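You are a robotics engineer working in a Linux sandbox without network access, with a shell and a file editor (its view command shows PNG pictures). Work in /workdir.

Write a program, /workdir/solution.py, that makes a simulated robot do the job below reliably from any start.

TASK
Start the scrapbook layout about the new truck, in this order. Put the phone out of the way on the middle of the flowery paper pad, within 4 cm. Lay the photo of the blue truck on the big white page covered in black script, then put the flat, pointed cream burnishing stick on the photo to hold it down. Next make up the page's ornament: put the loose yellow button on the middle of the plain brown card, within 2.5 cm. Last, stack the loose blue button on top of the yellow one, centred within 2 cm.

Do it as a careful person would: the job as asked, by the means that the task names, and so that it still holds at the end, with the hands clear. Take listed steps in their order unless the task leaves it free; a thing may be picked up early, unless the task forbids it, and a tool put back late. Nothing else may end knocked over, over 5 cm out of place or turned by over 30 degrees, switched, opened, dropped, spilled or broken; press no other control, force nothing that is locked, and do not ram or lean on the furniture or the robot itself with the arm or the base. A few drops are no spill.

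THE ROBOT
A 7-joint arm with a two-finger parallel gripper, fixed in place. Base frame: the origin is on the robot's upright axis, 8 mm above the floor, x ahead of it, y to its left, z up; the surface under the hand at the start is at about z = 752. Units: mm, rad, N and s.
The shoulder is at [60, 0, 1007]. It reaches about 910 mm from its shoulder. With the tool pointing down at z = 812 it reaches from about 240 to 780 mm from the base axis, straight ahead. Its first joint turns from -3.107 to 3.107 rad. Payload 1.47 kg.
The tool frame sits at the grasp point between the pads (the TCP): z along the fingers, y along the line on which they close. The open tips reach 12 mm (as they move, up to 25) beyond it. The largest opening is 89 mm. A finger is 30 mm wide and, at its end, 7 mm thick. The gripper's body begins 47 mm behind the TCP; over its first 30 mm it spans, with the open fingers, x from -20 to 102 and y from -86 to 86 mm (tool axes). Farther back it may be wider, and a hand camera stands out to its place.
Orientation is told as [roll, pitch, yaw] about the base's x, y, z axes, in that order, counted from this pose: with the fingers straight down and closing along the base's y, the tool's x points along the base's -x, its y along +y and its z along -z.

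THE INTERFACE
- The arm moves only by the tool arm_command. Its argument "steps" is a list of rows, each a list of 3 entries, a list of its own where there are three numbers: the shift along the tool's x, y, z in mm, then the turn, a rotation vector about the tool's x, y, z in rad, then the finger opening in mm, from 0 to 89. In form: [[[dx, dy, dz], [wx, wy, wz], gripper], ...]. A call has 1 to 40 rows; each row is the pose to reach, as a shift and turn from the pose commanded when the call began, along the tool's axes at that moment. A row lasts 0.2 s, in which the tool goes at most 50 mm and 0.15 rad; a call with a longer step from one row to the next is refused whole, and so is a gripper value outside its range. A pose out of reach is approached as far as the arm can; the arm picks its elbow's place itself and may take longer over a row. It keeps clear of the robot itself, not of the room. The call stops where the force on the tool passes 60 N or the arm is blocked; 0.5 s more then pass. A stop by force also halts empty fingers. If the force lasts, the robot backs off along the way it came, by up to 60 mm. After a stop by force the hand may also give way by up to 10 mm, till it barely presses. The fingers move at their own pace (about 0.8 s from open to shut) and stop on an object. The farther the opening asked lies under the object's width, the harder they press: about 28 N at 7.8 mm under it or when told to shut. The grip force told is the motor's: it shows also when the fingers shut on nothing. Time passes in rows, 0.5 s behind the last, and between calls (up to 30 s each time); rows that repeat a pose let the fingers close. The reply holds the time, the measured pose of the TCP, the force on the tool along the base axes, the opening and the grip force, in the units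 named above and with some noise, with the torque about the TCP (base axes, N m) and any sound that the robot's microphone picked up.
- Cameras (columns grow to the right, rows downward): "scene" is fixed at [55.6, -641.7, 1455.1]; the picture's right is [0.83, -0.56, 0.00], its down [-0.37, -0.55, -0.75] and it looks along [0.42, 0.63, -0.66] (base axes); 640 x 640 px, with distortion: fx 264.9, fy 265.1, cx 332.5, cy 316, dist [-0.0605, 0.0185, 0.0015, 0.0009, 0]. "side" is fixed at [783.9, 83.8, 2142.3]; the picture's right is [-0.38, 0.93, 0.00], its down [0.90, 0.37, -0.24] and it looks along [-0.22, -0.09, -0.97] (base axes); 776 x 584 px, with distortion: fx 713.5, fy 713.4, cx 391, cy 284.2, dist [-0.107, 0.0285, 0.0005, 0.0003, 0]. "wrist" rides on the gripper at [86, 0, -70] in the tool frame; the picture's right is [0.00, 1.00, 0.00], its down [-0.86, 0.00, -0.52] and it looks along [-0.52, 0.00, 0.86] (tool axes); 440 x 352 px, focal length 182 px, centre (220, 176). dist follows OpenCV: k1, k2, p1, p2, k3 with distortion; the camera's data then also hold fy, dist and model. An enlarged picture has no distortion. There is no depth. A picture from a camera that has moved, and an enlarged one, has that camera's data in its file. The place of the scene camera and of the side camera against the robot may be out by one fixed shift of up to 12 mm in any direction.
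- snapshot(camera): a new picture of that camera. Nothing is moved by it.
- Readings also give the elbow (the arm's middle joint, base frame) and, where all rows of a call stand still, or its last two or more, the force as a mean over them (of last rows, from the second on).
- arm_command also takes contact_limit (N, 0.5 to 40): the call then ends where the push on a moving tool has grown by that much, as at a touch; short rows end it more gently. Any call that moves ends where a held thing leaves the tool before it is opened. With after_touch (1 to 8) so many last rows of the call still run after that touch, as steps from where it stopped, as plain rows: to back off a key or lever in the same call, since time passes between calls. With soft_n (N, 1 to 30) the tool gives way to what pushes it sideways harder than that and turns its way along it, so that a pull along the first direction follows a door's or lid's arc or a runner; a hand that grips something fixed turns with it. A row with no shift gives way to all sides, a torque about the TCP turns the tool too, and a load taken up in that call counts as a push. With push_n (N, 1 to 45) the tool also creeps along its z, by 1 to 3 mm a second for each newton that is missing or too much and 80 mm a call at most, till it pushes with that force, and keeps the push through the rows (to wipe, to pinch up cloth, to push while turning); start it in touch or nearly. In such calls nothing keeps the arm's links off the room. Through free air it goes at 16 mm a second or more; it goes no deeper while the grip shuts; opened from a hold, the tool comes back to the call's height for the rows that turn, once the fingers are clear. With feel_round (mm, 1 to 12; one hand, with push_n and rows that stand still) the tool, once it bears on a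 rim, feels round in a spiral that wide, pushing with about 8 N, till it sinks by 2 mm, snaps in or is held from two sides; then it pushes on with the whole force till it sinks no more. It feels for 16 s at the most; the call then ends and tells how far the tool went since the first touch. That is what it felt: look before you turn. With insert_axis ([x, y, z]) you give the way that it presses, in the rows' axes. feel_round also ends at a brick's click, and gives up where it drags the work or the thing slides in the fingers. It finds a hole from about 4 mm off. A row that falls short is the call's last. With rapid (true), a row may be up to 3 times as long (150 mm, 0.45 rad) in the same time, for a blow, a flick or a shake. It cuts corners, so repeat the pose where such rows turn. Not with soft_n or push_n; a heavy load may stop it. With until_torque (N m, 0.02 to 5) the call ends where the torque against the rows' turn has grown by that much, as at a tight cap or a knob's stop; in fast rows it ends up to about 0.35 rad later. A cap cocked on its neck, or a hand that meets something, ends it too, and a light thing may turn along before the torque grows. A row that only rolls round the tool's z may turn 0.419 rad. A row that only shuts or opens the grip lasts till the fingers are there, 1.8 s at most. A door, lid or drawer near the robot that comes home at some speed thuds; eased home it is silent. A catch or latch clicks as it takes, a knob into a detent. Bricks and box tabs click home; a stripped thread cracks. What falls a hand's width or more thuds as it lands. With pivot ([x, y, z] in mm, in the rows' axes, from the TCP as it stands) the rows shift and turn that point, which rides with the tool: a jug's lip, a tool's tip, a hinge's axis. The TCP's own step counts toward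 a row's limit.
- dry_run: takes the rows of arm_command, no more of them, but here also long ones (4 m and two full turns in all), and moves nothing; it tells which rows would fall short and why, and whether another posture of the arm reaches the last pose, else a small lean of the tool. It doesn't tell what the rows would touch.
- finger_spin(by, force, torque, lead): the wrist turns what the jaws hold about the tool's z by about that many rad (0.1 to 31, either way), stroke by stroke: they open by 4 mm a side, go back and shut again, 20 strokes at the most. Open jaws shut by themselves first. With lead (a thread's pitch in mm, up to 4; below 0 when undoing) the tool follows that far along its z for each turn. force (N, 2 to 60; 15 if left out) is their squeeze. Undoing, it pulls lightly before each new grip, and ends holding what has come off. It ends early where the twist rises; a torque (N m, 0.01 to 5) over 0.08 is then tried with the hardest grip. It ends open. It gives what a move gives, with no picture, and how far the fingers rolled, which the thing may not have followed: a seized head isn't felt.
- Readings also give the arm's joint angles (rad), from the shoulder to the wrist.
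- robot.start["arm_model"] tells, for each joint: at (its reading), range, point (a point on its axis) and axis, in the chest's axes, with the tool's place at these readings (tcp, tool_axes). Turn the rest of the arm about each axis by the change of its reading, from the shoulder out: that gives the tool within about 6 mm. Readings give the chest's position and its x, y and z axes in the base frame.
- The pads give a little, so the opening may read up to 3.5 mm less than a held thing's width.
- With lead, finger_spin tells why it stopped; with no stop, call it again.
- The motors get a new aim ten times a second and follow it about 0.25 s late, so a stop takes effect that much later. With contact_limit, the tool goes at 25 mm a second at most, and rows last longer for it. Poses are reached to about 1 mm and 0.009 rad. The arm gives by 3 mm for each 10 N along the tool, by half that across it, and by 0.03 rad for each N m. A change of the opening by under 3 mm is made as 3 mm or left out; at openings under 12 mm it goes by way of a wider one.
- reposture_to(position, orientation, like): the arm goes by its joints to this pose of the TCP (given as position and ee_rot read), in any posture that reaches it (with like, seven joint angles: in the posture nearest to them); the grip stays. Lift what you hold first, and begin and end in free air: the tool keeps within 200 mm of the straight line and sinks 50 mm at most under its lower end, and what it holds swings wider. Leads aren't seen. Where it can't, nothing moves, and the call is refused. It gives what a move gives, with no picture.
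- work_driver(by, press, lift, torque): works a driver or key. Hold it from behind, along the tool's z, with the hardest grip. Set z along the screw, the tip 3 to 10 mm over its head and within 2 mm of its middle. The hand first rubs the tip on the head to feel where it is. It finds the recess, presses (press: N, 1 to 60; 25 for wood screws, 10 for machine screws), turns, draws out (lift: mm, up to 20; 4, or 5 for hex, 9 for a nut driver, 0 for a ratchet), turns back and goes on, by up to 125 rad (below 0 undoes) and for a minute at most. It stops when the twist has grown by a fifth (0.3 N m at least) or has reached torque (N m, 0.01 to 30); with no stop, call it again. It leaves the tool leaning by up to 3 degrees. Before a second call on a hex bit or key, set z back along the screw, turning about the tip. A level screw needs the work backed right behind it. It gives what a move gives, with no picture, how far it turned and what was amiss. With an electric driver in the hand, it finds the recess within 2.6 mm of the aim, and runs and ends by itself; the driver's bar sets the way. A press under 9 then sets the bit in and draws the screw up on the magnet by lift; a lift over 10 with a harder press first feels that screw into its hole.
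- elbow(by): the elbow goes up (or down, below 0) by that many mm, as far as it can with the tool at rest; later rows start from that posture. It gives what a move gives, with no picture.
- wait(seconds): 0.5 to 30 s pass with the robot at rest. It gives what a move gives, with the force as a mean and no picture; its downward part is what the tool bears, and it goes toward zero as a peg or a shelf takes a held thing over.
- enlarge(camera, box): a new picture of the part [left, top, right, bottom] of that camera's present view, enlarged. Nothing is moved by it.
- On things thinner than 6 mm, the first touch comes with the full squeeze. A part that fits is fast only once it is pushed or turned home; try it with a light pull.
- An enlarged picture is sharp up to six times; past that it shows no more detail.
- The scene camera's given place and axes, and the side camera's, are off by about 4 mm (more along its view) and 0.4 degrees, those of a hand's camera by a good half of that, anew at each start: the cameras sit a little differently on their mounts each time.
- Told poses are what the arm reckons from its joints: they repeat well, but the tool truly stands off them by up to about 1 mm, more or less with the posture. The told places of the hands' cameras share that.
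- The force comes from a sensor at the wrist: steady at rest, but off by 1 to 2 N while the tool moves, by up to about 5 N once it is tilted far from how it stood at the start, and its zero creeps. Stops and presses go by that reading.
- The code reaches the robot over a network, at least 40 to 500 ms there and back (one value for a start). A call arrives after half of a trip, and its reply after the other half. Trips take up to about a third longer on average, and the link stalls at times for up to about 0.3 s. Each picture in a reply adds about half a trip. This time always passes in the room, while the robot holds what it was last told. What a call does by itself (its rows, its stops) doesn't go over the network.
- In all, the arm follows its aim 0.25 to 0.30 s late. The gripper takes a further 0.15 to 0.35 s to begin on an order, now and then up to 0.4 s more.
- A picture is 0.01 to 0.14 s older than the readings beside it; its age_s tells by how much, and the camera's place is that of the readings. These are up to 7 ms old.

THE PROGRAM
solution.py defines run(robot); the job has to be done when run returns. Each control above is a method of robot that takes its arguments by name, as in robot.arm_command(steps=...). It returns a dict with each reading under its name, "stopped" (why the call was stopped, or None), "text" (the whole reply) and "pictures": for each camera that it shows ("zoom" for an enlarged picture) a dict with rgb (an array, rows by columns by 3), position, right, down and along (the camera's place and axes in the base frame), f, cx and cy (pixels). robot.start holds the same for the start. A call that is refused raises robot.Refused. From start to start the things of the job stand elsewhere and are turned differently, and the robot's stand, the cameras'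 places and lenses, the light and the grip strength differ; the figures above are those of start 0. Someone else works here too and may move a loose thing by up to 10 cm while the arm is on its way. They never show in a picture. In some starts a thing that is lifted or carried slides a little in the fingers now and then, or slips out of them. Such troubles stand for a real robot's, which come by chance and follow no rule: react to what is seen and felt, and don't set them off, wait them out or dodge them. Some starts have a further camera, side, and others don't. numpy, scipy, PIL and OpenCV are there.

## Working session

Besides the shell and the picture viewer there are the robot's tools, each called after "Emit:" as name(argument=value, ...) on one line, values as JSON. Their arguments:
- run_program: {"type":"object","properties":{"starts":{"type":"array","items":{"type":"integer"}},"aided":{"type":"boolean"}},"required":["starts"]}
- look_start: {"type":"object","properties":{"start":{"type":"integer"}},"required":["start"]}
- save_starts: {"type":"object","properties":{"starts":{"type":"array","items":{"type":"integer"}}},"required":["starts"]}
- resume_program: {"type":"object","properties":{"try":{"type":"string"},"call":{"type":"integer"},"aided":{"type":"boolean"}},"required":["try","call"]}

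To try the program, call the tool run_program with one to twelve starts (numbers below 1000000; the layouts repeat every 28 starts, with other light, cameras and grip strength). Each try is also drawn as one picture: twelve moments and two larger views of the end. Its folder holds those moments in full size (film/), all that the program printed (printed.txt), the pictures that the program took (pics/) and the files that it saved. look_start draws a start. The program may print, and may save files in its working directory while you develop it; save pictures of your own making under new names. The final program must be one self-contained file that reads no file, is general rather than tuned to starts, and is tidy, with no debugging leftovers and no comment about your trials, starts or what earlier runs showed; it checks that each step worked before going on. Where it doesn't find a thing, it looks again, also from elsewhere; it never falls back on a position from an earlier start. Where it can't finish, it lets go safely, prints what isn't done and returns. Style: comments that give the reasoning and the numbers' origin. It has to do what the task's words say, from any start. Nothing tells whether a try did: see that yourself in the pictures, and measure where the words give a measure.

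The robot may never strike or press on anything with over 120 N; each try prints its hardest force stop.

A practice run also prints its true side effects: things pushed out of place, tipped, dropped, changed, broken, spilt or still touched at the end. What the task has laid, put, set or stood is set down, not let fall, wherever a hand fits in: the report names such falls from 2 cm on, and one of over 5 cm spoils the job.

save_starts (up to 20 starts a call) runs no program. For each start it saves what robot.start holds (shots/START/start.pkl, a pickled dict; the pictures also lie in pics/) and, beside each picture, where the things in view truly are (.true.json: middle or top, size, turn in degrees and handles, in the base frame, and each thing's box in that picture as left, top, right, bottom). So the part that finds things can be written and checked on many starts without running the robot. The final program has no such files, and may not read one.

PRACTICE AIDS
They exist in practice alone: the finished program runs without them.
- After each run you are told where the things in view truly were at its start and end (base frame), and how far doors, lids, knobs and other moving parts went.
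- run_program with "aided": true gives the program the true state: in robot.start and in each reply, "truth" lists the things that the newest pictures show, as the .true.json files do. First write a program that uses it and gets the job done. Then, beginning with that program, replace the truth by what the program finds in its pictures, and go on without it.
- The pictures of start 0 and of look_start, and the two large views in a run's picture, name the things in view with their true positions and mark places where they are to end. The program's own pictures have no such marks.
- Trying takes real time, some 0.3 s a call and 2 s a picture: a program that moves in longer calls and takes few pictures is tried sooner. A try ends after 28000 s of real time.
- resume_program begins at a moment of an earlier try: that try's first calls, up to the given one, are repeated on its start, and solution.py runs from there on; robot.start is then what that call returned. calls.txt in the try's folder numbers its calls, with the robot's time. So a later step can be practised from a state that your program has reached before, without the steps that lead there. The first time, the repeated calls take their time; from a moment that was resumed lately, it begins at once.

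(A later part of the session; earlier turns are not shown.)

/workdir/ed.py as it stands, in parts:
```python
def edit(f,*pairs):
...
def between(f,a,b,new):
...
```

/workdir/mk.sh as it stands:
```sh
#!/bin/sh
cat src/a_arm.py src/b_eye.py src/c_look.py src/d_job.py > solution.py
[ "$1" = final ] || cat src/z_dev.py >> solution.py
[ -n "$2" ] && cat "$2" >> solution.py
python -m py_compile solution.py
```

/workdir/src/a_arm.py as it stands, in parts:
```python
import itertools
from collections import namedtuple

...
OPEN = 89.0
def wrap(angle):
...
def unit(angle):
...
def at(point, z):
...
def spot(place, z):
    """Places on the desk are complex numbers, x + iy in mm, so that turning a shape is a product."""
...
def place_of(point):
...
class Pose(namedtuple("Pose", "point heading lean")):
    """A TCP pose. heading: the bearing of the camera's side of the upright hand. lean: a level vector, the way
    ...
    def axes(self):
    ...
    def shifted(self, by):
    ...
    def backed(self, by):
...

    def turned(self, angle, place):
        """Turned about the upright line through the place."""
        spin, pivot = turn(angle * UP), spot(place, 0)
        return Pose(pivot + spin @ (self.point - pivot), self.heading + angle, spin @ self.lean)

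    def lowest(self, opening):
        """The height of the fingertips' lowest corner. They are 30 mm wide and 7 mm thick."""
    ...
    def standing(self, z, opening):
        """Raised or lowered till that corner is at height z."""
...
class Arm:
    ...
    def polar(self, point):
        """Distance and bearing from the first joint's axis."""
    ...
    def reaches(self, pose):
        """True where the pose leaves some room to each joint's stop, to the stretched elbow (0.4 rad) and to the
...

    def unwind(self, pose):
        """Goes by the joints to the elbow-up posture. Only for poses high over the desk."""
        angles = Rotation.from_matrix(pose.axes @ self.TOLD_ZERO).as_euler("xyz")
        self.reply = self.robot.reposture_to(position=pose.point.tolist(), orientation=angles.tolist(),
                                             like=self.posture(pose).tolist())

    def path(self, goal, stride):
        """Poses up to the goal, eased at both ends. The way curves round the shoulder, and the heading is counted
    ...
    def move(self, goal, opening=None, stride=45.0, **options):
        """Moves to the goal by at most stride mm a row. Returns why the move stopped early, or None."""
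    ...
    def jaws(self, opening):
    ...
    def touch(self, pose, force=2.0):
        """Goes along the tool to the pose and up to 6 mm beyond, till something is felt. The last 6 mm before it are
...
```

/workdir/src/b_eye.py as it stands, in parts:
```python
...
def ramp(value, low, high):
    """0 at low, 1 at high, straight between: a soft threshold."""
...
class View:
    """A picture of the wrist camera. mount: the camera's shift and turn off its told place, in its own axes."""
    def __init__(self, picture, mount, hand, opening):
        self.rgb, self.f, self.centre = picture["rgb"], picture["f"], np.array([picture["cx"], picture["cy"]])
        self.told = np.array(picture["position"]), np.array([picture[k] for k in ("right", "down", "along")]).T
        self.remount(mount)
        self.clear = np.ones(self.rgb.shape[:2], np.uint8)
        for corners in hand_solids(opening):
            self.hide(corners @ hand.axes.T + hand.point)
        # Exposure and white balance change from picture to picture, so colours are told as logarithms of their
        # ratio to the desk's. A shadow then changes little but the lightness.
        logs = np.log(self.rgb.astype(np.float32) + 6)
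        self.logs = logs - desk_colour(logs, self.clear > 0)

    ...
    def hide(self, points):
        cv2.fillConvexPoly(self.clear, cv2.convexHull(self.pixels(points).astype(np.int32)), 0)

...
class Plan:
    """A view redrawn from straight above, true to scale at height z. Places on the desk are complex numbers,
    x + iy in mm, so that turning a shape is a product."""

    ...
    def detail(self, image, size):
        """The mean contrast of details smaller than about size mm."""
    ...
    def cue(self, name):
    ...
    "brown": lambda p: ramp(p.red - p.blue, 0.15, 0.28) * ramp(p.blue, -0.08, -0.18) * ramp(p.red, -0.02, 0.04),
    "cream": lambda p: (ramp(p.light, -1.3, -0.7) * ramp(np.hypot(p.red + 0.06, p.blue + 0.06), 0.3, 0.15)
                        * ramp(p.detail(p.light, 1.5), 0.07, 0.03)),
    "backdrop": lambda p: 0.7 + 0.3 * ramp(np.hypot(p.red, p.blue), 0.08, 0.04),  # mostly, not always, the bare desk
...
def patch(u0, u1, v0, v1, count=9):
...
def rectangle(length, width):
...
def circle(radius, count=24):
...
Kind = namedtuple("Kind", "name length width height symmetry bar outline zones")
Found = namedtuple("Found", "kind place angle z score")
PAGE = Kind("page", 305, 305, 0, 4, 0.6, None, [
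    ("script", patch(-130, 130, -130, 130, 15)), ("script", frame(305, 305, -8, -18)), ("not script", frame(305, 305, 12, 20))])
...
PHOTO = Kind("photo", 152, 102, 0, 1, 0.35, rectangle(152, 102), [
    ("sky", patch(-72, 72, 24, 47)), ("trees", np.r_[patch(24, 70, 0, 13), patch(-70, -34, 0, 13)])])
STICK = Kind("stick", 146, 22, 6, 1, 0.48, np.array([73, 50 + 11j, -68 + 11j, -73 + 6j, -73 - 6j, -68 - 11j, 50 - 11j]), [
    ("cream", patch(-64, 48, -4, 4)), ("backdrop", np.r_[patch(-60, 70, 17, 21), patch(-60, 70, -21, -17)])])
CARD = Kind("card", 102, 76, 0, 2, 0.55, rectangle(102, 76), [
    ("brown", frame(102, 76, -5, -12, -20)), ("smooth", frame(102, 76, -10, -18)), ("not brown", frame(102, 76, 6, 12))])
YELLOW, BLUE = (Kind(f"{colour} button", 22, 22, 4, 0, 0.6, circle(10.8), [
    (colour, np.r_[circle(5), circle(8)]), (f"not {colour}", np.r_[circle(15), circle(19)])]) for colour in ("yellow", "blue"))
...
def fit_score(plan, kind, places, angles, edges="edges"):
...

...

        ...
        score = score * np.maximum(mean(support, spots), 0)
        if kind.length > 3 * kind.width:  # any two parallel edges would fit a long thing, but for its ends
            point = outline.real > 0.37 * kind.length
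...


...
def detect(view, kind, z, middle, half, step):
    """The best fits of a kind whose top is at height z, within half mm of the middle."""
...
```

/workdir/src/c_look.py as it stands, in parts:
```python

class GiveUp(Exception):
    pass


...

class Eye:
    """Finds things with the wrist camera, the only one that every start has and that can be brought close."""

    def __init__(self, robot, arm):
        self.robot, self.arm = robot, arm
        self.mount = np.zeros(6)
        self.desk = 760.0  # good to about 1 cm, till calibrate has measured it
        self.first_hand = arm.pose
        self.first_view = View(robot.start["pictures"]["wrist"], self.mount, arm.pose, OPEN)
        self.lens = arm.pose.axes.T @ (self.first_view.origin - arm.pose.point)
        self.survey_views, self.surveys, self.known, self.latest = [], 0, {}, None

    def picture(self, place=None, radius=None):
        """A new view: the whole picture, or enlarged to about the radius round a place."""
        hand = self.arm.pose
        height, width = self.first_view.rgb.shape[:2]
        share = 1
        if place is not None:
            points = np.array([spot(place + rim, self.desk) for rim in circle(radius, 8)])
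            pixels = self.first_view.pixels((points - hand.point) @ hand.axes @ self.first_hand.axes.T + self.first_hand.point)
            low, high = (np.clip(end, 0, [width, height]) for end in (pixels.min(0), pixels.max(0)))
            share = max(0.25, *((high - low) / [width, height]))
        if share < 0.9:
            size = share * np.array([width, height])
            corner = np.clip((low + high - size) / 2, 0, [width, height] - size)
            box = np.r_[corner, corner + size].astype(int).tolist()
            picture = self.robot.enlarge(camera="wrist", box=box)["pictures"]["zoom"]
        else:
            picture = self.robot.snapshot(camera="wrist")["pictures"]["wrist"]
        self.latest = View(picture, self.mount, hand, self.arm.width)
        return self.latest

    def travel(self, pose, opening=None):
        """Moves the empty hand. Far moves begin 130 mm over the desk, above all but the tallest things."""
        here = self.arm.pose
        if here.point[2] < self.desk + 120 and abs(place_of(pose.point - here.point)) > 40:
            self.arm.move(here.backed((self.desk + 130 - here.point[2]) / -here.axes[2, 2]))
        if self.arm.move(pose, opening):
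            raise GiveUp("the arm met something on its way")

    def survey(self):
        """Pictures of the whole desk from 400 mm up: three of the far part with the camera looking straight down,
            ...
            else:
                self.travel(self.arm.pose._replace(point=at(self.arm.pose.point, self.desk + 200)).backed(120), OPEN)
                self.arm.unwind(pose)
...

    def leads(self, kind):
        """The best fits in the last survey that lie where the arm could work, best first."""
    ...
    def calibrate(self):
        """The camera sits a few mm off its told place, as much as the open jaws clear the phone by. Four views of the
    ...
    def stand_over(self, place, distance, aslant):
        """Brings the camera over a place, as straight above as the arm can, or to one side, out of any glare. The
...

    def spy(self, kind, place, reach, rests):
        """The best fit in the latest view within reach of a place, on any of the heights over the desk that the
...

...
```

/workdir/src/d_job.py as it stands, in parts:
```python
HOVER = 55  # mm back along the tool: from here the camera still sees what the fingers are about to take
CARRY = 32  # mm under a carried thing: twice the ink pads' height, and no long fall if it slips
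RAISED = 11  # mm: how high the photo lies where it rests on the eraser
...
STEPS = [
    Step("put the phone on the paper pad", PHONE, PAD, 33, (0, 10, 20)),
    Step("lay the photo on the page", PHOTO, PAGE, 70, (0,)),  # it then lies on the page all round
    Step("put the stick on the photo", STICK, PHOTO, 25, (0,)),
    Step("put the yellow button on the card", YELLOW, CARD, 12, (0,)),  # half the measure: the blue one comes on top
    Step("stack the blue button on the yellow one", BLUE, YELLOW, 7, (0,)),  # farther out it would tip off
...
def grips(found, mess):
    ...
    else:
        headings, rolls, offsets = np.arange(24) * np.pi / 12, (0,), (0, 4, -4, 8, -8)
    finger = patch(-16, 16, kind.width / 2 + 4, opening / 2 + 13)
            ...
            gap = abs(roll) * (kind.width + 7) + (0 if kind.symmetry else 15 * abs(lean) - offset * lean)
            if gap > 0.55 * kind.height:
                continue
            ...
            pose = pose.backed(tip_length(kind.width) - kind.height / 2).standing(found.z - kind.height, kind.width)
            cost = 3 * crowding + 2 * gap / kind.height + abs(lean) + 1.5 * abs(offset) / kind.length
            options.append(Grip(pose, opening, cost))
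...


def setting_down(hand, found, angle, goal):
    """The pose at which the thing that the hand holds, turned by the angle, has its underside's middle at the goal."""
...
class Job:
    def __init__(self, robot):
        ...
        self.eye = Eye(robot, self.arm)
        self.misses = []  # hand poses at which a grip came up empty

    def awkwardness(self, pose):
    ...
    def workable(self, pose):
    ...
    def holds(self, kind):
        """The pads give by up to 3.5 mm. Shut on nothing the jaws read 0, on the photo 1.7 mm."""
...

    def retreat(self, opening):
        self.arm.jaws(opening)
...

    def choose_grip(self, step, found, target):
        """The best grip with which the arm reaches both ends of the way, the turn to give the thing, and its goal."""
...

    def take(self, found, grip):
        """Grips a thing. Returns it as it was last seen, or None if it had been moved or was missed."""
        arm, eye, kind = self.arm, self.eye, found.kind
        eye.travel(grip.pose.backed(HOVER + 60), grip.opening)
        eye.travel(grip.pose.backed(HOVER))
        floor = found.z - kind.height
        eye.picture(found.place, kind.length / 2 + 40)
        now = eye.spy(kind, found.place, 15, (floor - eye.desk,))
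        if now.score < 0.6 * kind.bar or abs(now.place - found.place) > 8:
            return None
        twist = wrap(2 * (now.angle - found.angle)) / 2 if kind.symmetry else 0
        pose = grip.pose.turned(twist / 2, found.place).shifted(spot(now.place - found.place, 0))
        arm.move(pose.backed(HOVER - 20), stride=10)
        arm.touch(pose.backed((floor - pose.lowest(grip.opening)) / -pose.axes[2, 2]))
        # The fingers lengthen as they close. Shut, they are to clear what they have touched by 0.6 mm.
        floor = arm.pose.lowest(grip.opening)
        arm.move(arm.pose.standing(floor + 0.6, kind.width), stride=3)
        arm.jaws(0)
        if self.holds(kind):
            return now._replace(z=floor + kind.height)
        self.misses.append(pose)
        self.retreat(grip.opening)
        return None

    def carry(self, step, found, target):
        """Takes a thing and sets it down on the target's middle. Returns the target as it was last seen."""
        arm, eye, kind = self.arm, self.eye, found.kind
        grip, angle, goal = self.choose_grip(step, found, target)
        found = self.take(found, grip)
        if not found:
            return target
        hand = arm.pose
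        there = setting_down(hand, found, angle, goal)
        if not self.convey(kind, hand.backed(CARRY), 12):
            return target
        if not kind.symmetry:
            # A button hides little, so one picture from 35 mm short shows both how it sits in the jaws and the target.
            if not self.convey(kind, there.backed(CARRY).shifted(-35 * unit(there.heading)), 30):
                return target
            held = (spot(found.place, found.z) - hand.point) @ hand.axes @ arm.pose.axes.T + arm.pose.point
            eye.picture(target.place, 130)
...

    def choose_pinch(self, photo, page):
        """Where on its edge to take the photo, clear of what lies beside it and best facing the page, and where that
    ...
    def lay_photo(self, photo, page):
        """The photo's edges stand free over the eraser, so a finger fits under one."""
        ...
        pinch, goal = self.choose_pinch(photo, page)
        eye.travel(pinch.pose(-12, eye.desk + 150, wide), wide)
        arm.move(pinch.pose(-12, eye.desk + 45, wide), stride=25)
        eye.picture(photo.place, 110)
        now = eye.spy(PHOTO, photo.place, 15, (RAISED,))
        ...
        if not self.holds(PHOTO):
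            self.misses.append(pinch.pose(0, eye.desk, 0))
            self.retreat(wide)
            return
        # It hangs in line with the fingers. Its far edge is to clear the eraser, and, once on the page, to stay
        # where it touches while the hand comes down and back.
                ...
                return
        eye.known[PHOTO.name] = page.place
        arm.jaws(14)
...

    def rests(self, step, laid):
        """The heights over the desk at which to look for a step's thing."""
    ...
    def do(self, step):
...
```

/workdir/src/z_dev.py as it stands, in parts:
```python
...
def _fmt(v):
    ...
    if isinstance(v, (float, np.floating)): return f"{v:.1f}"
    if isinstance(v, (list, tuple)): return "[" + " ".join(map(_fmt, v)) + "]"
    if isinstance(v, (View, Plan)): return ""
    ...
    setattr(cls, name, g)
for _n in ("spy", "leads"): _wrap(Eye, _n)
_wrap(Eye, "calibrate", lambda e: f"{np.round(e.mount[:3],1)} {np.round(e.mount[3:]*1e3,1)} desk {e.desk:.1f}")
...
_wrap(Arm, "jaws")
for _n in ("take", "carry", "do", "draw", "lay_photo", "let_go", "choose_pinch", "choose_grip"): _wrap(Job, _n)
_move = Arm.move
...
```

```bash
cd /workdir && cp -r src src_v1 && python - <<'E'
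from ed import *
edit('src/a_arm.py',
'import itertools\nfrom collections import namedtuple','import copy\nimport itertools\nfrom collections import Counter, namedtuple',
'''    def unwind(self, pose):''','''    def backed_to(self, pose, z):
        """The pose backed along the tool up to height z, or as near to it as the arm reaches."""
        way = max(0, (z - pose.point[2]) / -pose.axes[2, 2])
        return next(filter(self.reaches, (pose.backed(share * way) for share in (1, 0.8, 0.6, 0.4, 0.2))), pose)

    def unwind(self, pose):''',
'''    def turned(self, angle, place):''','''    def to_base(self, points):
        return self.point + points @ self.axes.T

    def to_tool(self, points):
        return (points - self.point) @ self.axes

    def turned(self, angle, place):''')
edit('src/b_eye.py',
'self.hide(corners @ hand.axes.T + hand.point)','self.hide(hand.to_base(corners))',
'''        cv2.fillConvexPoly(self.clear, cv2.convexHull(self.pixels(points).astype(np.int32)), 0)''',
'''        self.clear = cv2.fillConvexPoly(self.clear.copy(), cv2.convexHull(self.pixels(points).astype(np.int32)), 0)''',
'''"""A view redrawn from straight above, true to scale at height z. Places on the desk are complex numbers,
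    x + iy in mm, so that turning a shape is a product."""''','''"""A view redrawn from straight above, true to scale at height z."""''',
'''CARD = Kind(''','''STICK_ON_EDGE = Kind("stick on its edge", 118, 6, 22, 2, 0.4, rectangle(118, 6), [("pale", patch(-55, 55, -1, 1))])
CARD = Kind(''',
'''    "cream": lambda p: (ramp(p.light, -1.3, -0.7) * ramp(np.hypot(p.red + 0.06, p.blue + 0.06), 0.3, 0.15)
                        * ramp(p.detail(p.light, 1.5), 0.07, 0.03)),''',
'''    "pale": lambda p: ramp(p.light, -1.3, -0.7) * ramp(np.hypot(p.red + 0.06, p.blue + 0.06), 0.3, 0.15),
    "cream": lambda p: p.cue("pale") * ramp(p.detail(p.light, 1.5), 0.07, 0.03),''',
'if kind.length > 3 * kind.width:  # any two parallel edges would fit a long thing, but for its ends','if kind is STICK:  # any two parallel edges would fit it, but for its ends')
between('src/c_look.py','class Eye:','    def survey(self):','''class Eye:
    """Finds things with the wrist camera, the only one that every start has and that can be brought close."""

    def __init__(self, robot, arm):
        self.robot, self.arm = robot, arm
        self.mount = np.zeros(6)
        self.desk = 760.0  # good to about 1 cm, till calibrate has measured it
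        self.first_hand = arm.pose
        self.first_view = self.latest = View(robot.start["pictures"]["wrist"], self.mount, arm.pose, OPEN)
        self.lens = arm.pose.to_tool(self.first_view.origin)
        self.survey_views, self.surveys = [], 0
        self.seen = {}  # each kind's last sighting by its name; with score 0, only where the hand has left it

    def picture(self, place=None, radius=None):
        """A new view: the whole picture, or enlarged to about the radius round a place."""
        hand = self.arm.pose
        whole = np.array(self.first_view.rgb.shape[1::-1])
        share = 1
        if place is not None:
            points = np.array([spot(place + rim, self.desk) for rim in circle(radius, 8)])
            pixels = self.first_view.pixels(self.first_hand.to_base(hand.to_tool(points)))
            low, high = (np.clip(end, 0, whole) for end in (pixels.min(0), pixels.max(0)))
            share = max(0.25, *((high - low) / whole))
        if share < 0.9:
            corner = np.clip((low + high - share * whole) / 2, 0, whole - share * whole)
            box = np.r_[corner, corner + share * whole].astype(int).tolist()
            picture = self.robot.enlarge(camera="wrist", box=box)["pictures"]["zoom"]
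        else:
            picture = self.robot.snapshot(camera="wrist")["pictures"]["wrist"]
        self.latest = View(picture, self.mount, hand, self.arm.width)
        return self.latest

    def travel(self, pose, opening=None):
        """Moves the empty hand, first up along the tool if it stands low."""
        arm = self.arm
        if arm.pose.point[2] < self.desk + CRUISE - 30:
            arm.move(arm.backed_to(arm.pose, self.desk + CRUISE))
        if arm.move(pose, opening):
            raise GiveUp("the arm met something on its way")

''')
between('src/c_look.py','    def spy(self','','''    def spy(self, kind, place, reach, rests, view=None):
        """The best fit in the latest view within reach of a place, on any of the heights over the desk that the
        thing may rest on."""
        half, step = kind.length / 2 + reach + 30, 2.0 if kind is PAGE else 1.0
        fits = [fit for rest in rests
                for fit in detect(view or self.latest, kind, self.desk + rest + kind.height, place, half, step)]
        return max((fit for fit in fits if abs(fit.place - place) < reach + 10), key=lambda fit: fit.score,
                   default=Found(kind, place, 0, 0, 0))

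    def inspect(self, kind, place, rests, bar):
        """Looks closely for a thing within 110 mm of a place, since someone may have moved it by 100. It counts as
        found once two sightings agree, which those of a look-alike at another height don't."""
        for aslant in (False, True, False):
            if not self.stand_over(place, 420 if kind is PAGE else CRUISE + 100, aslant):
                return None
            self.picture(place, kind.length / 2 + 115)
            fit = self.spy(kind, place, 110, rests)
            if fit.score >= bar and abs(fit.place - place) < 8 + kind.width / 10:
                self.seen[kind.name] = fit
                return fit
            if fit.score >= 0.7 * bar:
                place = fit.place
            elif aslant:
                return None
        return None

    def revisit(self, kind, rests):
        """Looks where a thing last was. Few look-alikes lie that near, so a poorer fit will do."""
        last = self.seen.get(kind.name)
        return last and self.inspect(kind, last.place, rests, 0.65 * kind.bar)

    def search(self, kind, rests):
        """Follows the leads of the last survey, unless the thing has moved since, and surveys anew from elsewhere."""
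        for fresh in (kind.name in self.seen, True, True, True):
            if fresh:
                self.survey()
            for lead in self.leads(kind):
                found = self.inspect(kind, lead.place, rests, kind.bar)
                if found:
                    return found
        raise GiveUp(f"the {kind.name} wasn't found")

    def beneath(self, found, kind):
        """Renews a kind's sighting from what the latest view shows round a thing that lies on or near it. If it is
        hidden, it is taken to be where it was."""
        last, view = self.seen[kind.name], copy.copy(self.latest)
        rim = found.place + rectangle(found.kind.length + 6, found.kind.width + 6) * np.exp(1j * found.angle)
        view.hide(np.array([spot(place, found.z) for place in rim]))
        fit = self.spy(kind, last.place, 110, (last.z - kind.height - self.desk,), view)
        if fit.score >= 0.8 * kind.bar:
            self.seen[kind.name] = fit
        return self.seen[kind.name]

    def in_hand(self, kind, held):
        """Where the latest view shows a button whose top should be near the point held, both in tool axes, or None.
        The fingers hide half of its outline and surroundings, which leaves it about a third of its score."""
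        point = self.arm.pose.to_base(held)
        fit = self.spy(kind, place_of(point), 6, (point[2] - kind.height - self.desk,))
        return self.arm.pose.to_tool(spot(fit.place, fit.z)) if fit.score > kind.bar / 4 else None

    def expect(self, kind, place):
        self.seen[kind.name] = self.seen[kind.name]._replace(place=place, score=0)
''')
edit('src/c_look.py','''

class GiveUp(Exception):''','''

CRUISE = 210  # mm from the desk to the TCP: the fingertips then clear the tallest thing, the embosser's crank


class GiveUp(Exception):''',
'''                self.travel(self.arm.pose._replace(point=at(self.arm.pose.point, self.desk + 200)).backed(120), OPEN)''',
'''                self.travel(self.arm.backed_to(self.arm.pose, self.desk + height), OPEN)''')

edit('src/d_job.py',
'CARRY = 32  # mm under a carried thing: twice the ink pads\' height, and no long fall if it slips',
'CARRY = 27  # mm under a carried thing: 1 cm over the ink pads, and no long fall if it slips',
'YELLOW, CARD, 12, (0,)),  # half the measure: the blue one comes on top','YELLOW, CARD, 18, (0,)),',
'(0,), (0, 4, -4, 8, -8)','(0,), (0, 4.5, -4.5, 9, -9)',
'if gap > 0.55 * kind.height:','if gap > 0.5 * kind.height:',
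'cost = 3 * crowding + 2 * gap / kind.height + abs(lean) + 1.5 * abs(offset) / kind.length','cost = 3 * crowding + 6 * gap / kind.height + abs(lean) + abs(offset) / 80')
between('src/d_job.py','    def retreat(self','    def choose_grip','''    def approach(self, pose, opening):
        """Comes down to a pose along the tool, feeling for anything tall beside the way. True if it got there."""
        self.eye.travel(self.arm.backed_to(pose, self.eye.desk + CRUISE), opening)
        return not self.arm.move(pose, stride=12, contact_limit=8)

    def retreat(self, opening):
        self.arm.jaws(opening)
        self.arm.move(self.arm.pose.backed(HOVER), stride=20)

    def miss(self, pose, opening):
        self.misses.append(pose)
        self.retreat(opening)

    def let_go(self):
        """Sets down whatever is still in the jaws where it is, opens them and backs off."""
        arm = self.arm
        if arm.opening == 0 and arm.width > 0.7:
            arm.move(arm.pose.standing(self.eye.desk - 3, arm.width), stride=2, contact_limit=3)
        self.retreat(min(OPEN, arm.width + 16) if arm.opening == 0 else arm.opening)

    def convey(self, kind, pose, stride):
        """Moves with a thing held. If it is lost or the way is barred, lets go and returns False."""
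        if not self.arm.move(pose, stride=stride) and self.holds(kind):
            return True
        self.eye.expect(kind, place_of(self.arm.pose.backed(-75 if kind is PHOTO else -25).point))
        self.let_go()
        return False

''')
between('src/d_job.py','    def take(self','    def choose_pinch','''    def take(self, found, grip):
        """Grips a thing. Returns it as it was last seen, or None if it had been moved or was missed."""
        arm, eye, kind = self.arm, self.eye, found.kind
        if not self.approach(grip.pose.backed(HOVER), grip.opening):
            return self.miss(grip.pose, grip.opening)
        floor = found.z - kind.height
        eye.picture(found.place, kind.length / 2 + 40)
        now = eye.spy(kind, found.place, 15, (floor - eye.desk,))
        if now.score < 0.5 * kind.bar or abs(now.place - found.place) > 8:
            return None
        twist = wrap(2 * (now.angle - found.angle)) / 2 if kind.symmetry else 0
        pose = grip.pose.turned(twist / 2, found.place).shifted(spot(now.place - found.place, 0))
        arm.touch(pose.backed((floor - pose.lowest(grip.opening)) / -pose.axes[2, 2]))
        felt = arm.pose.lowest(grip.opening)
        if felt > floor + 1 + kind.height / 2:  # a finger stands on something
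            return self.miss(pose, grip.opening)
        # The fingers lengthen as they close. The pads end 1 mm short of the tips and have to get below the widest
        # part of a button's round rim, 2 mm up, so for thin things the tips end up brushing the floor.
        arm.move(arm.pose.standing(felt - 0.7 + kind.height / 10, kind.width), stride=3)
        arm.jaws(0)
        return now._replace(z=felt + kind.height) if self.holds(kind) else self.miss(pose, grip.opening)

    def shed(self, kind, held):
        """A button is so light that it may cling to a pad of the opened jaws. One that has followed a finger is
        brought back over its place and jogged there, a few mm up, till it is seen to stay behind."""
        arm, eye, low = self.arm, self.eye, self.arm.pose
        place = place_of(low.to_base(held))
        eye.picture(place, 45)
        first = eye.in_hand(kind, held)
        if first is None or abs(first[1]) < 4:
            return
        low = low.shifted(-first[1] * low.axes[:, 1])
        arm.move(low, stride=2)
        for rise in (6, 9) * 30:
            arm.move(low.backed(rise))
            eye.picture(place, 45)
            now = eye.in_hand(kind, first)
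            if now is None or np.linalg.norm(now - first) > 0.45 * rise:  # half the parallax of one that is left
                return

    def carry(self, step, found, target):
        """Takes a thing and sets it down on the target's middle."""
        arm, eye, kind = self.arm, self.eye, found.kind
        grip, angle, goal = self.choose_grip(step, found, target)
        found = self.take(found, grip)
        if not found:
            return
        there, held = setting_down(arm.pose, found, angle, goal), arm.pose.to_tool(spot(found.place, found.z))
        if not self.convey(kind, arm.pose.backed(CARRY), 12):
            return
        if not kind.symmetry:
            # A button hides little, so one picture from 35 mm short shows both how it is held and the target.
            if not self.convey(kind, there.backed(CARRY).shifted(-35 * unit(there.heading)), 20):
                return
            eye.picture(target.place, 130)
            seen = eye.in_hand(kind, held)
            held = held if seen is None else seen
            top = arm.pose.to_base(held * [1, 0, 1])  # the jaws centre it
            found = found._replace(place=place_of(top), z=top[2])
            target = eye.beneath(found, step.target)
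            there = setting_down(arm.pose, found, 0, spot(target.place, target.z))
        if not self.convey(kind, there.backed(CARRY), 20):
            return
        arm.touch(there)
        eye.expect(kind, place_of(arm.pose.to_base(held)))
        arm.move(arm.pose.backed(0.5))  # so that the opening fingers drag no paper along
        arm.jaws(grip.opening)
        if not kind.symmetry:
            self.shed(kind, held)
        arm.move(arm.pose.backed(HOVER), stride=20)

''')
edit('src/d_job.py',
'''        eye.travel(pinch.pose(-12, eye.desk + 150, wide), wide)
        arm.move(pinch.pose(-12, eye.desk + 45, wide), stride=25)
''','''        eye.travel(pinch.pose(-12, eye.desk + 170, wide), wide)
        if arm.move(pinch.pose(-12, eye.desk + 45, wide), stride=12, contact_limit=8):
            return self.miss(pinch.pose(0, eye.desk, 0), wide)
''',
'''            self.misses.append(pinch.pose(0, eye.desk, 0))
            self.retreat(wide)
            return
''','''            return self.miss(pinch.pose(0, eye.desk, 0), wide)
''','eye.known[PHOTO.name] = page.place','eye.expect(PHOTO, page.place)')
between('src/d_job.py','    def rests(self','','''    def draw_photo(self, photo, page):
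        pass

    def topple_stick(self):
        """A stick that has slipped out of the jaws may stand on its edge. If it does, it is nudged over."""
        arm, eye = self.arm, self.eye
        stick = eye.inspect(STICK_ON_EDGE, eye.seen[STICK.name].place, (0,), STICK_ON_EDGE.bar)
        if not stick:
            return
        bearing = arm.polar(spot(stick.place, 0))[1]
        across = 1j * np.exp(1j * stick.angle)
        across *= np.sign(((eye.seen[PHOTO.name].place - stick.place) / across).real)
        # The tips pass 15 mm up, over the lying stick, from well before it to a stick's width beyond.
        pose = Pose(spot(stick.place - 25 * across, 0), bearing + wrap(2 * (stick.angle - bearing)) / 2, np.zeros(3))
        pose = pose.standing(eye.desk + 15, 0)
        if self.workable(pose) and self.approach(pose, 0):
            arm.move(pose.shifted(spot(30 * across, 0)), stride=3, contact_limit=4)
            eye.expect(STICK, stick.place + 14 * across)

    def check(self, step):
        """Looks at a step's thing, and at its target too if that is new or lies near."""
        eye, kind = self.eye, step.kind
        target = eye.seen.get(step.target.name) or eye.search(step.target, (0,))
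        last = eye.seen.get(kind.name)
        on_target = last and abs(last.place - target.place) < step.target.width / 2
        rests = (0, RAISED) if kind is PHOTO else (step.target.height if on_target else 0,)
        found = eye.revisit(kind, rests)
        if kind is STICK and last and not found:
            self.topple_stick()
            found = eye.revisit(kind, rests)
        found = found or eye.search(kind, rests)
        if abs(found.place - target.place) < step.within + 60:
            eye.beneath(found, step.target)

    def undone(self):
        """The steps that the latest sightings don't show to be done."""
        def done(step):
            thing, target = self.eye.seen.get(step.kind.name), self.eye.seen.get(step.target.name)
            return thing and target and thing.score and abs(thing.place - target.place) < step.within

        return [step for step in STEPS if not done(step)]

    def work(self):
        """Always takes up the first step that isn't done, so that what a mishap has undone is done again."""
        while self.undone():
            step = self.undone()[0]
            self.check(step)
            if not self.undone() or self.undone()[0] is not step:
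                continue
            self.attempts[step.words] += 1
            if self.attempts[step.words] > 8:
                raise GiveUp("eight attempts failed")
            found, target = self.eye.seen[step.kind.name], self.eye.seen[step.target.name]
            if step.kind is not PHOTO:
                self.carry(step, found, target)
            elif found.z > self.eye.desk + RAISED / 2:
                self.lay_photo(found, target)
            else:
                self.draw_photo(found, target)

    def review(self):
        """Looks everything over once more. The yellow button is hidden, but lies under the blue one."""
        for step in STEPS:
            if step.kind is not YELLOW:
                self.check(step)
        self.eye.beneath(self.eye.seen[BLUE.name], CARD)


def run(robot):
    job = Job(robot)
    try:
        job.eye.calibrate()
        job.work()
        job.review()
        job.work()
    except (GiveUp, robot.Refused) as trouble:
        job.let_go()
        print(f"Stopped, as {trouble}. Not done: {'; '.join(step.words for step in job.undone())}.")
''')
edit('src/d_job.py','''        self.misses = []  # hand poses at which a grip came up empty
''','''        self.misses = []  # hand poses at which a grip failed
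        self.attempts = Counter()
''')
edit('src/z_dev.py','("take", "carry", "do", "draw", "lay_photo", "let_go", "choose_pinch", "choose_grip")','("take", "carry", "work", "draw_photo", "lay_photo", "let_go", "choose_pinch", "choose_grip", "miss", "topple_stick")',
'for _n in ("spy", "leads")','for _n in ("spy", "leads", "in_hand")',
'''    if isinstance(v, (list, tuple)):''','''    if isinstance(v, (list, tuple, np.ndarray)):''')
E
cat > lg.py <<'E'
# short digest of a run: only what is unusual
import glob,re,sys,json,os
run=sys.argv[1] if len(sys.argv)>1 and sys.argv[1]!='-' else sorted(glob.glob('runs/*'))[-1].split('/')[1][:3]
for d in sorted(glob.glob(f'runs/{run}_*'),key=lambda x:int(x.split('start')[1].split('_')[0])):
    if not os.path.exists(d+'/log.txt'): print(d,'no log'); continue
    L=open(d+'/log.txt').read().split('\n'); out=[]
    n=lambda k:sum(k in l for l in L)
    sc={}
    for l in L:
        m=re.search(r' spy (.*?) (-?\d+),(-?\d+) (\d+) .* (-?[\d.]+),(-?[\d.]+) a.* s(\d\.\d+)>',l)
        if m:
            far=abs(complex(int(m[2]),int(m[3]))-complex(float(m[5]),float(m[6])))>15 and float(m[7])>.45
            sc.setdefault(m[1].split()[0][:5].replace('paper','pad'),[]).append('%d'%min(99,float(m[7])*100)+{'15':'h','6':'g'}.get(m[4],'')+'!'*far)
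        e=re.search(r'None err ([\d.]+)',l)
        if ('MOVE' in l and not (e and float(e[1])<6)) or ' miss ' in l or ('take' in l and l.rstrip().endswith('None')) or ' draw' in l or 'topple' in l:
            out.append('     '+re.sub(r'; the commanded.*? err',' err',l)[:125])
    print(d[9:],'sv',n(' survey '),'carr',n(' carry '),'lay',n(' lay_photo '),'DONE' if n(' work ')==2 else 'NOT DONE',L[-2],'|',' '.join(k+':'+','.join(v) for k,v in sc.items()))
    for o in out[:8]: print(o)
E
./mk.sh dev; python -c "import pyflakes" 2>&1; grep -n "known" src/*.py
```

```text
Traceback (most recent call last):
  File "<string>", line 1, in <module>
    import pyflakes
ModuleNotFoundError: No module named 'pyflakes'
src/c_look.py:136:        def misfit(unknown, scale):
src/c_look.py:138:                view.remount(unknown)
src/c_look.py:139:            gaps = np.concatenate([(a.ground(pairs[:, 0], unknown[6]) - b.ground(pairs[:, 1], unknown[6]))[:, :2].ravel()
src/c_look.py:142:            return np.r_[0.3 * np.sign(gaps) * np.sqrt(np.log1p((gaps / scale) ** 2)), unknown[:3] / 2, unknown[3:6] / 0.003]
src/c_look.py:144:        unknown = np.r_[self.mount, self.desk]
src/c_look.py:146:            unknown = least_squares(misfit, unknown, args=(scale,), x_scale=[1, 1, 1, 0.002, 0.002, 0.002, 1]).x
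src/c_look.py:147:        self.mount, self.desk = unknown[:6], unknown[6]
```

Emit:
run_program(starts=[7,19,23,2], aided=true)

```text
start 7: the program ran to its end; ended at 461 s after 191 calls; force stops 0; side effects: none; picture: runs/019_start7/film.png
truly, at the start (base frame, mm): phone middle [624.0, 88.0, 764.0], turned 157.0 degrees; paper pad middle [565.0, 641.0, 762.0], turned -143.0 degrees; truck photo middle [385.0, 308.0, 770.0], its own corners [[294.0, 298.0, 769.0], [359.0, 220.0, 769.0], [476.0, 317.0, 769.0], [412.0, 395.0, 769.0]], 100% lying open; script scrapbook page middle [566.0, 144.0, 759.0], its own corners [[351.0, 159.0, 759.0], [551.0, -71.0, 759.0], [781.0, 130.0, 759.0], [580.0, 359.0, 759.0]], 100% lying open; paper burnisher middle [292.0, 173.0, 761.0], turned -33.0 degrees; button middle [471.0, 348.0, 760.0], turned -96.0 degrees; kraft card middle [172.0, 401.0, 759.0], its own corners [[109.0, 393.0, 759.0], [162.0, 338.0, 759.0], [235.0, 409.0, 759.0], [183.0, 464.0, 759.0]], 100% lying open; button middle [450.0, 435.0, 760.0], turned -79.0 degrees
truly, at the end (base frame, mm): phone middle [556.0, 634.0, 770.0], turned 142.0 degrees; paper pad middle [565.0, 641.0, 762.0], turned -143.0 degrees; truck photo middle [572.0, 139.0, 759.0], its own corners [[481.0, 131.0, 759.0], [545.0, 52.0, 759.0], [663.0, 148.0, 759.0], [599.0, 227.0, 759.0]], 100% lying open; script scrapbook page middle [568.0, 140.0, 759.0], its own corners [[353.0, 156.0, 759.0], [552.0, -75.0, 759.0], [783.0, 123.0, 759.0], [585.0, 355.0, 759.0]], 100% lying open; paper burnisher middle [570.0, 145.0, 762.0], turned 17.0 degrees; button middle [167.0, 399.0, 760.0], turned -53.0 degrees; kraft card middle [172.0, 402.0, 759.0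], its own corners [[109.0, 392.0, 759.0], [163.0, 339.0, 759.0], [234.0, 411.0, 759.0], [180.0, 464.0, 759.0]], 100% lying open; button middle [166.0, 397.0, 764.0], turned -22.0 degrees; road trip stamp middle [19.0, 502.0, 771.0], turned -42.0 degrees; eraser middle [385.0, 308.0, 764.0], turned 41.0 degrees; pink dotted paper middle [328.0, 482.0, 759.0], its own corners [[221.0, 490.0, 759.0], [320.0, 374.0, 759.0], [436.0, 473.0, 759.0], [337.0, 589.0, 759.0]], 100% lying open; green sprig paper middle [325.0, 492.0, 759.0], its own corners [[218.0, 506.0, 759.0], [311.0, 385.0, 759.0], [432.0, 479.0, 759.0], [338.0, 599.0, 759.0]], 100% lying open; yellow check paper middle [325.0, 502.0, 759.0], its own corners [[219.0, 525.0, 759.0], [302.0, 397.0, 759.0], [430.0, 480.0, 759.0], [347.0, 607.0, 759.0]], 100% lying open; embossing crank middle [212.0, 646.0, 881.0], turned to 0.0 degrees (shut 0.0, open 1440.0); love it stamp middle [-21.0, 549.0, 771.0], turned -48.0 degrees; embossing folder's lid middle [63.0, 656.0, 796.0], turned to -0.0 degrees (shut 0.0, open 110.0)
truly, parts that move: embossing crank turns from 0 (shut) to 1440 (open) degrees: 0 at the start, 0 to 0 on the way, 0 at the end; punch lever turns from 0 (shut) to 12 (open) degrees: -0 at the start, -0 to -0 on the way, -0 at the end; paper pad's cover turns from 0 (shut) to 180 (open) degrees: -0 at the start, -0 to -0 on the way, -0 at the end; phone side key slides from 0 (shut) to 1 (open) mm: -0 at the start, -0 to -0 on the way, -0 at the end; volume down key slides from 0 (shut) to 1 (open) mm: -0 at the start, -0 to -0 on the way, -0 at the end; volume up key slides from 0 (shut) to 1 (open) mm: -0 at the start, -0 to -0 on the way, -0 at the end; embossing folder's lid turns from 0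 (shut) to 110 (open) degrees: -0 at the start, -0 to -0 on the way, -0 at the end; embossing folder slides from 0 (shut) to 200 (open) mm: 0 at the start, 0 to 0 on the way, 0 at the end

start 19: the program ran to its end; ended at 336 s after 147 calls; force stops 0; side effects: none; picture: runs/019_start19/film.png
truly, at the start (base frame, mm): phone middle [341.0, -73.0, 772.0], turned 8.0 degrees; paper pad middle [707.0, 369.0, 769.0], turned -149.0 degrees; truck photo middle [425.0, 166.0, 777.0], its own corners [[345.0, 210.0, 777.0], [354.0, 109.0, 777.0], [506.0, 122.0, 777.0], [497.0, 224.0, 777.0]], 100% lying open; script scrapbook page middle [481.0, -71.0, 766.0], its own corners [[312.0, 63.0, 766.0], [347.0, -240.0, 766.0], [650.0, -204.0, 766.0], [615.0, 98.0, 766.0]], 100% lying open; paper burnisher middle [414.0, 99.0, 769.0], turned 12.0 degrees; button middle [551.0, 123.0, 768.0], turned -97.0 degrees; kraft card middle [303.0, 364.0, 766.0], its own corners [[246.0, 393.0, 766.0], [259.0, 318.0, 766.0], [359.0, 335.0, 766.0], [347.0, 410.0, 766.0]], 100% lying open; button middle [361.0, 279.0, 768.0], turned 171.0 degrees; pink dotted paper middle [468.0, 351.0, 767.0], its own corners [[377.0, 409.0, 767.0], [410.0, 260.0, 767.0], [559.0, 293.0, 767.0], [526.0, 442.0, 767.0]], 100% lying open; green sprig paper middle [473.0, 360.0, 767.0], its own corners [[388.0, 426.0, 767.0], [407.0, 274.0, 767.0], [558.0, 294.0, 767.0], [539.0, 445.0, 767.0]], 100% lying open; yellow check paper middle [478.0, 368.0, 766.0], its own corners [[399.0, 441.0, 766.0], [405.0, 289.0, 766.0], [557.0, 295.0, 766.0], [551.0, 448.0, 766.0]], 100% lying open; embossing crank middle [474.0, 543.0, 889.0], turned to 0.0 degrees (shut 0.0, open 1440.0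); blank gift tag middle [563.0, 509.0, 766.0], its own corners [[589.0, 534.0, 766.0], [521.0, 526.0, 766.0], [526.0, 482.0, 766.0], [594.0, 489.0, 766.0]], 100% lying open; paper pad's cover middle [706.0, 370.0, 772.0], turned to -0.0 degrees (shut 0.0, open 180.0); teal dotted pad sheet middle [706.0, 370.0, 770.0], its own corners [[734.0, 474.0, 770.0], [602.0, 396.0, 770.0], [679.0, 266.0, 770.0], [810.0, 343.0, 771.0]], 100% lying open; black ink pad lid middle [728.0, 200.0, 777.0], turned -84.0 degrees
truly, at the end (base frame, mm): phone middle [706.0, 369.0, 778.0], turned 120.0 degrees; paper pad middle [707.0, 369.0, 769.0], turned -149.0 degrees; truck photo middle [483.0, -77.0, 767.0], its own corners [[402.0, -33.0, 767.0], [411.0, -134.0, 767.0], [563.0, -121.0, 767.0], [554.0, -20.0, 767.0]], 100% lying open; script scrapbook page middle [482.0, -73.0, 766.0], its own corners [[312.0, 60.0, 766.0], [348.0, -243.0, 766.0], [651.0, -206.0, 766.0], [615.0, 96.0, 766.0]], 100% lying open; paper burnisher middle [482.0, -75.0, 770.0], turned -18.0 degrees; button middle [303.0, 363.0, 768.0], turned -55.0 degrees; kraft card middle [304.0, 364.0, 766.0], its own corners [[247.0, 393.0, 766.0], [260.0, 318.0, 766.0], [360.0, 336.0, 766.0], [347.0, 411.0, 766.0]], 100% lying open; button middle [301.0, 361.0, 772.0], turned -176.0 degrees; eraser middle [425.0, 166.0, 772.0], turned 6.0 degrees; pink dotted paper middle [468.0, 351.0, 767.0], its own corners [[377.0, 409.0, 767.0], [410.0, 260.0, 767.0], [559.0, 293.0, 767.0], [526.0, 442.0, 767.0]], 100% lying open; green sprig paper middle [473.0, 360.0, 767.0], its own corners [[388.0, 426.0, 767.0], [407.0, 274.0, 767.0], [558.0, 294.0, 767.0], [539.0, 445.0, 767.0]], 100% lying open; road trip stamp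 middle [234.0, 533.0, 779.0], turned -77.0 degrees; yellow check paper middle [478.0, 368.0, 766.0], its own corners [[399.0, 441.0, 766.0], [405.0, 289.0, 766.0], [557.0, 295.0, 766.0], [551.0, 448.0, 766.0]], 100% lying open; embossing crank middle [474.0, 543.0, 889.0], turned to 0.0 degrees (shut 0.0, open 1440.0); love it stamp middle [227.0, 595.0, 779.0], turned -83.0 degrees; embossing folder's lid middle [357.0, 636.0, 804.0], turned to -0.0 degrees (shut 0.0, open 110.0)
truly, parts that move: embossing crank turns from 0 (shut) to 1440 (open) degrees: 0 at the start, 0 to 0 on the way, 0 at the end; paper pad's cover turns from 0 (shut) to 180 (open) degrees: -0 at the start, -0 to -0 on the way, -0 at the end; embossing folder's lid turns from 0 (shut) to 110 (open) degrees: -0 at the start, -0 to -0 on the way, -0 at the end; embossing folder slides from 0 (shut) to 200 (open) mm: 0 at the start, 0 to 0 on the way, 0 at the end; phone side key slides from 0 (shut) to 1 (open) mm: -0 at the start, -0 to -0 on the way, -0 at the end; punch lever turns from 0 (shut) to 12 (open) degrees: -0 at the start, -0 to -0 on the way, -0 at the end

start 23: the program ran to its end; ended at 336 s after 159 calls; force stops 0; side effects: none; picture: runs/019_start23/film.png
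truly, at the start (base frame, mm): phone middle [477.0, -271.0, 760.0], turned -51.0 degrees; paper pad middle [722.0, 262.0, 758.0], turned 176.0 degrees; truck photo middle [402.0, 77.0, 766.0], its own corners [[326.0, 127.0, 765.0], [326.0, 26.0, 765.0], [479.0, 26.0, 765.0], [478.0, 128.0, 765.0]], 100% lying open; script scrapbook page middle [438.0, -164.0, 755.0], its own corners [[281.0, -16.0, 755.0], [290.0, -321.0, 755.0], [595.0, -311.0, 755.0], [585.0, -7.0, 755.0]], 100% lying open; paper burnisher middle [209.0, 276.0, 757.0], turned 90.0 degrees; button middle [793.0, 63.0, 756.0], turned 42.0 degrees; kraft card middle [297.0, 284.0, 755.0], its own corners [[244.0, 318.0, 755.0], [249.0, 242.0, 755.0], [351.0, 250.0, 755.0], [345.0, 326.0, 755.0]], 100% lying open; button middle [533.0, 125.0, 756.0], turned -39.0 degrees; pink dotted paper middle [461.0, 257.0, 755.0], its own corners [[375.0, 323.0, 755.0], [395.0, 172.0, 755.0], [546.0, 192.0, 755.0], [527.0, 343.0, 755.0]], 100% lying open; green sprig paper middle [467.0, 266.0, 755.0], its own corners [[387.0, 338.0, 755.0], [394.0, 186.0, 755.0], [546.0, 193.0, 755.0], [540.0, 345.0, 755.0]], 100% lying open; yellow check paper middle [472.0, 274.0, 755.0], its own corners [[400.0, 353.0, 755.0], [393.0, 201.0, 755.0], [545.0, 194.0, 755.0], [552.0, 346.0, 755.0]], 100% lying open; road trip stamp middle [243.0, 459.0, 767.0], turned -82.0 degrees; embossing crank middle [483.0, 448.0, 878.0], turned to 0.0 degrees (shut 0.0, open 1440.0); love it stamp middle [241.0, 521.0, 767.0], turned -88.0 degrees; embossing folder's lid middle [374.0, 551.0, 792.0], turned to -0.0 degrees (shut 0.0, open 110.0); embossing folder middle [378.0, 551.0, 787.0], slid to 0.0 (shut 0.0, open 200.0)
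truly, at the end (base frame, mm): phone middle [720.0, 262.0, 767.0], turned -68.0 degrees; paper pad middle [722.0, 262.0, 758.0], turned 176.0 degrees; truck photo middle [441.0, -162.0, 755.0], its own corners [[364.0, -113.0, 755.0], [365.0, -214.0, 755.0], [518.0, -212.0, 755.0], [516.0, -110.0, 755.0]], 100% lying open; script scrapbook page middle [438.0, -163.0, 755.0], its own corners [[280.0, -16.0, 755.0], [290.0, -321.0, 755.0], [595.0, -311.0, 755.0], [585.0, -6.0, 755.0]], 100% lying open; paper burnisher middle [441.0, -164.0, 758.0], turned -22.0 degrees; button middle [296.0, 282.0, 757.0], turned 92.0 degrees; kraft card middle [297.0, 285.0, 755.0], its own corners [[243.0, 319.0, 755.0], [249.0, 243.0, 755.0], [350.0, 251.0, 755.0], [344.0, 327.0, 755.0]], 100% lying open; button middle [295.0, 282.0, 760.0], turned 24.0 degrees; eraser middle [402.0, 77.0, 760.0], turned 1.0 degrees; pink dotted paper middle [461.0, 257.0, 755.0], its own corners [[375.0, 323.0, 755.0], [395.0, 172.0, 755.0], [546.0, 192.0, 755.0], [527.0, 343.0, 755.0]], 100% lying open; road trip stamp middle [243.0, 459.0, 767.0], turned -82.0 degrees; green sprig paper middle [467.0, 266.0, 755.0], its own corners [[387.0, 338.0, 755.0], [394.0, 186.0, 755.0], [546.0, 193.0, 755.0], [540.0, 345.0, 755.0]], 100% lying open; yellow check paper middle [472.0, 274.0, 755.0], its own corners [[400.0, 353.0, 755.0], [393.0, 201.0, 755.0], [545.0, 194.0, 755.0], [552.0, 346.0, 755.0]], 100% lying open; embossing crank middle [483.0, 448.0, 878.0], turned to 0.0 degrees (shut 0.0, open 1440.0); love it stamp middle [241.0, 521.0, 767.0], turned -88.0 degrees; embossing folder's lid middle [374.0, 551.0, 792.0], turned to -0.0 degrees (shut 0.0, open 110.0)
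truly, parts that move: embossing crank turns from 0 (shut) to 1440 (open) degrees: 0 at the start, 0 to 0 on the way, 0 at the end; embossing folder's lid turns from 0 (shut) to 110 (open) degrees: -0 at the start, -0 to -0 on the way, -0 at the end; embossing folder slides from 0 (shut) to 200 (open) mm: 0 at the start, 0 to 0 on the way, 0 at the end; volume up key slides from 0 (shut) to 1 (open) mm: -0 at the start, -0 to -0 on the way, -0 at the end; volume down key slides from 0 (shut) to 1 (open) mm: -0 at the start, -0 to -0 on the way, -0 at the end; paper pad's cover turns from 0 (shut) to 180 (open) degrees: -0 at the start, -0 to -0 on the way, -0 at the end; punch lever turns from 0 (shut) to 12 (open) degrees: -0 at the start, -0 to -0 on the way, -0 at the end; phone side key slides from 0 (shut) to 1 (open) mm: -0 at the start, -0 to -0 on the way, -0 at the end

start 2: the program ran to its end; ended at 334 s after 158 calls; force stops 0; side effects: none; picture: runs/019_start2/film.png
truly, at the start (base frame, mm): phone middle [486.0, 8.0, 770.0], turned 66.0 degrees; paper pad middle [719.0, 364.0, 767.0], turned 78.0 degrees; truck photo middle [419.0, 187.0, 775.0], its own corners [[339.0, 233.0, 774.0], [346.0, 131.0, 774.0], [498.0, 142.0, 774.0], [491.0, 243.0, 774.0]], 100% lying open; script scrapbook page middle [470.0, -51.0, 764.0], its own corners [[304.0, 86.0, 764.0], [334.0, -217.0, 764.0], [637.0, -187.0, 764.0], [607.0, 116.0, 764.0]], 100% lying open; paper burnisher middle [303.0, 268.0, 767.0], turned 160.0 degrees; button middle [625.0, 158.0, 765.0], turned -153.0 degrees; kraft card middle [300.0, 387.0, 764.0], its own corners [[244.0, 417.0, 764.0], [255.0, 342.0, 764.0], [356.0, 357.0, 764.0], [345.0, 432.0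, 764.0]], 100% lying open; button middle [498.0, 239.0, 765.0], turned -169.0 degrees; pink dotted paper middle [465.0, 371.0, 765.0], its own corners [[375.0, 431.0, 765.0], [405.0, 282.0, 765.0], [555.0, 311.0, 765.0], [525.0, 461.0, 765.0]], 100% lying open; green sprig paper middle [470.0, 380.0, 764.0], its own corners [[386.0, 447.0, 764.0], [403.0, 296.0, 764.0], [554.0, 312.0, 764.0], [538.0, 464.0, 764.0]], 100% lying open; yellow check paper middle [475.0, 388.0, 764.0], its own corners [[398.0, 463.0, 764.0], [401.0, 310.0, 764.0], [553.0, 314.0, 764.0], [550.0, 466.0, 764.0]], 100% lying open; road trip stamp middle [234.0, 558.0, 777.0], turned -78.0 degrees; embossing crank middle [474.0, 563.0, 887.0], turned to 0.0 degrees (shut 0.0, open 1440.0)
truly, at the end (base frame, mm): phone middle [721.0, 364.0, 776.0], turned 119.0 degrees; paper pad middle [719.0, 364.0, 767.0], turned 78.0 degrees; truck photo middle [469.0, -51.0, 764.0], its own corners [[389.0, -6.0, 764.0], [397.0, -107.0, 764.0], [549.0, -96.0, 764.0], [541.0, 5.0, 764.0]], 100% lying open; script scrapbook page middle [471.0, -50.0, 764.0], its own corners [[304.0, 87.0, 764.0], [334.0, -216.0, 764.0], [637.0, -187.0, 764.0], [607.0, 117.0, 764.0]], 100% lying open; paper burnisher middle [469.0, -51.0, 767.0], turned 162.0 degrees; button middle [298.0, 386.0, 766.0], turned 163.0 degrees; kraft card middle [299.0, 387.0, 764.0], its own corners [[244.0, 419.0, 764.0], [253.0, 343.0, 764.0], [354.0, 356.0, 764.0], [344.0, 432.0, 764.0]], 100% lying open; button middle [297.0, 385.0, 769.0], turned -141.0 degrees; eraser middle [419.0, 187.0, 769.0], turned 5.0 degrees; pink dotted paper middle [465.0, 371.0, 765.0], its own corners [[375.0, 431.0, 765.0], [405.0, 282.0, 765.0], [555.0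, 311.0, 765.0], [525.0, 461.0, 765.0]], 100% lying open; green sprig paper middle [470.0, 380.0, 764.0], its own corners [[386.0, 447.0, 764.0], [403.0, 296.0, 764.0], [554.0, 312.0, 764.0], [538.0, 464.0, 764.0]], 100% lying open; road trip stamp middle [234.0, 558.0, 777.0], turned -78.0 degrees; yellow check paper middle [475.0, 388.0, 764.0], its own corners [[398.0, 463.0, 764.0], [401.0, 310.0, 764.0], [553.0, 314.0, 764.0], [550.0, 466.0, 764.0]], 100% lying open; embossing crank middle [474.0, 563.0, 887.0], turned to 0.0 degrees (shut 0.0, open 1440.0); love it stamp middle [228.0, 619.0, 777.0], turned -84.0 degrees; embossing folder's lid middle [359.0, 658.0, 802.0], turned to -0.0 degrees (shut 0.0, open 110.0)
truly, parts that move: embossing crank turns from 0 (shut) to 1440 (open) degrees: 0 at the start, 0 to 0 on the way, 0 at the end; paper pad's cover turns from 0 (shut) to 180 (open) degrees: -0 at the start, -0 to -0 on the way, -0 at the end; embossing folder's lid turns from 0 (shut) to 110 (open) degrees: -0 at the start, -0 to -0 on the way, -0 at the end; embossing folder slides from 0 (shut) to 200 (open) mm: 0 at the start, 0 to 0 on the way, 0 at the end; volume down key slides from 0 (shut) to 1 (open) mm: -0 at the start, -0 to -0 on the way, -0 at the end; volume up key slides from 0 (shut) to 1 (open) mm: -0 at the start, -0 to -0 on the way, -0 at the end; phone side key slides from 0 (shut) to 1 (open) mm: -0 at the start, -0 to -0 on the way, -0 at the end; punch lever turns from 0 (shut) to 12 (open) degrees: -0 at the start, -0 to -0 on the way, -0 at the end
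```

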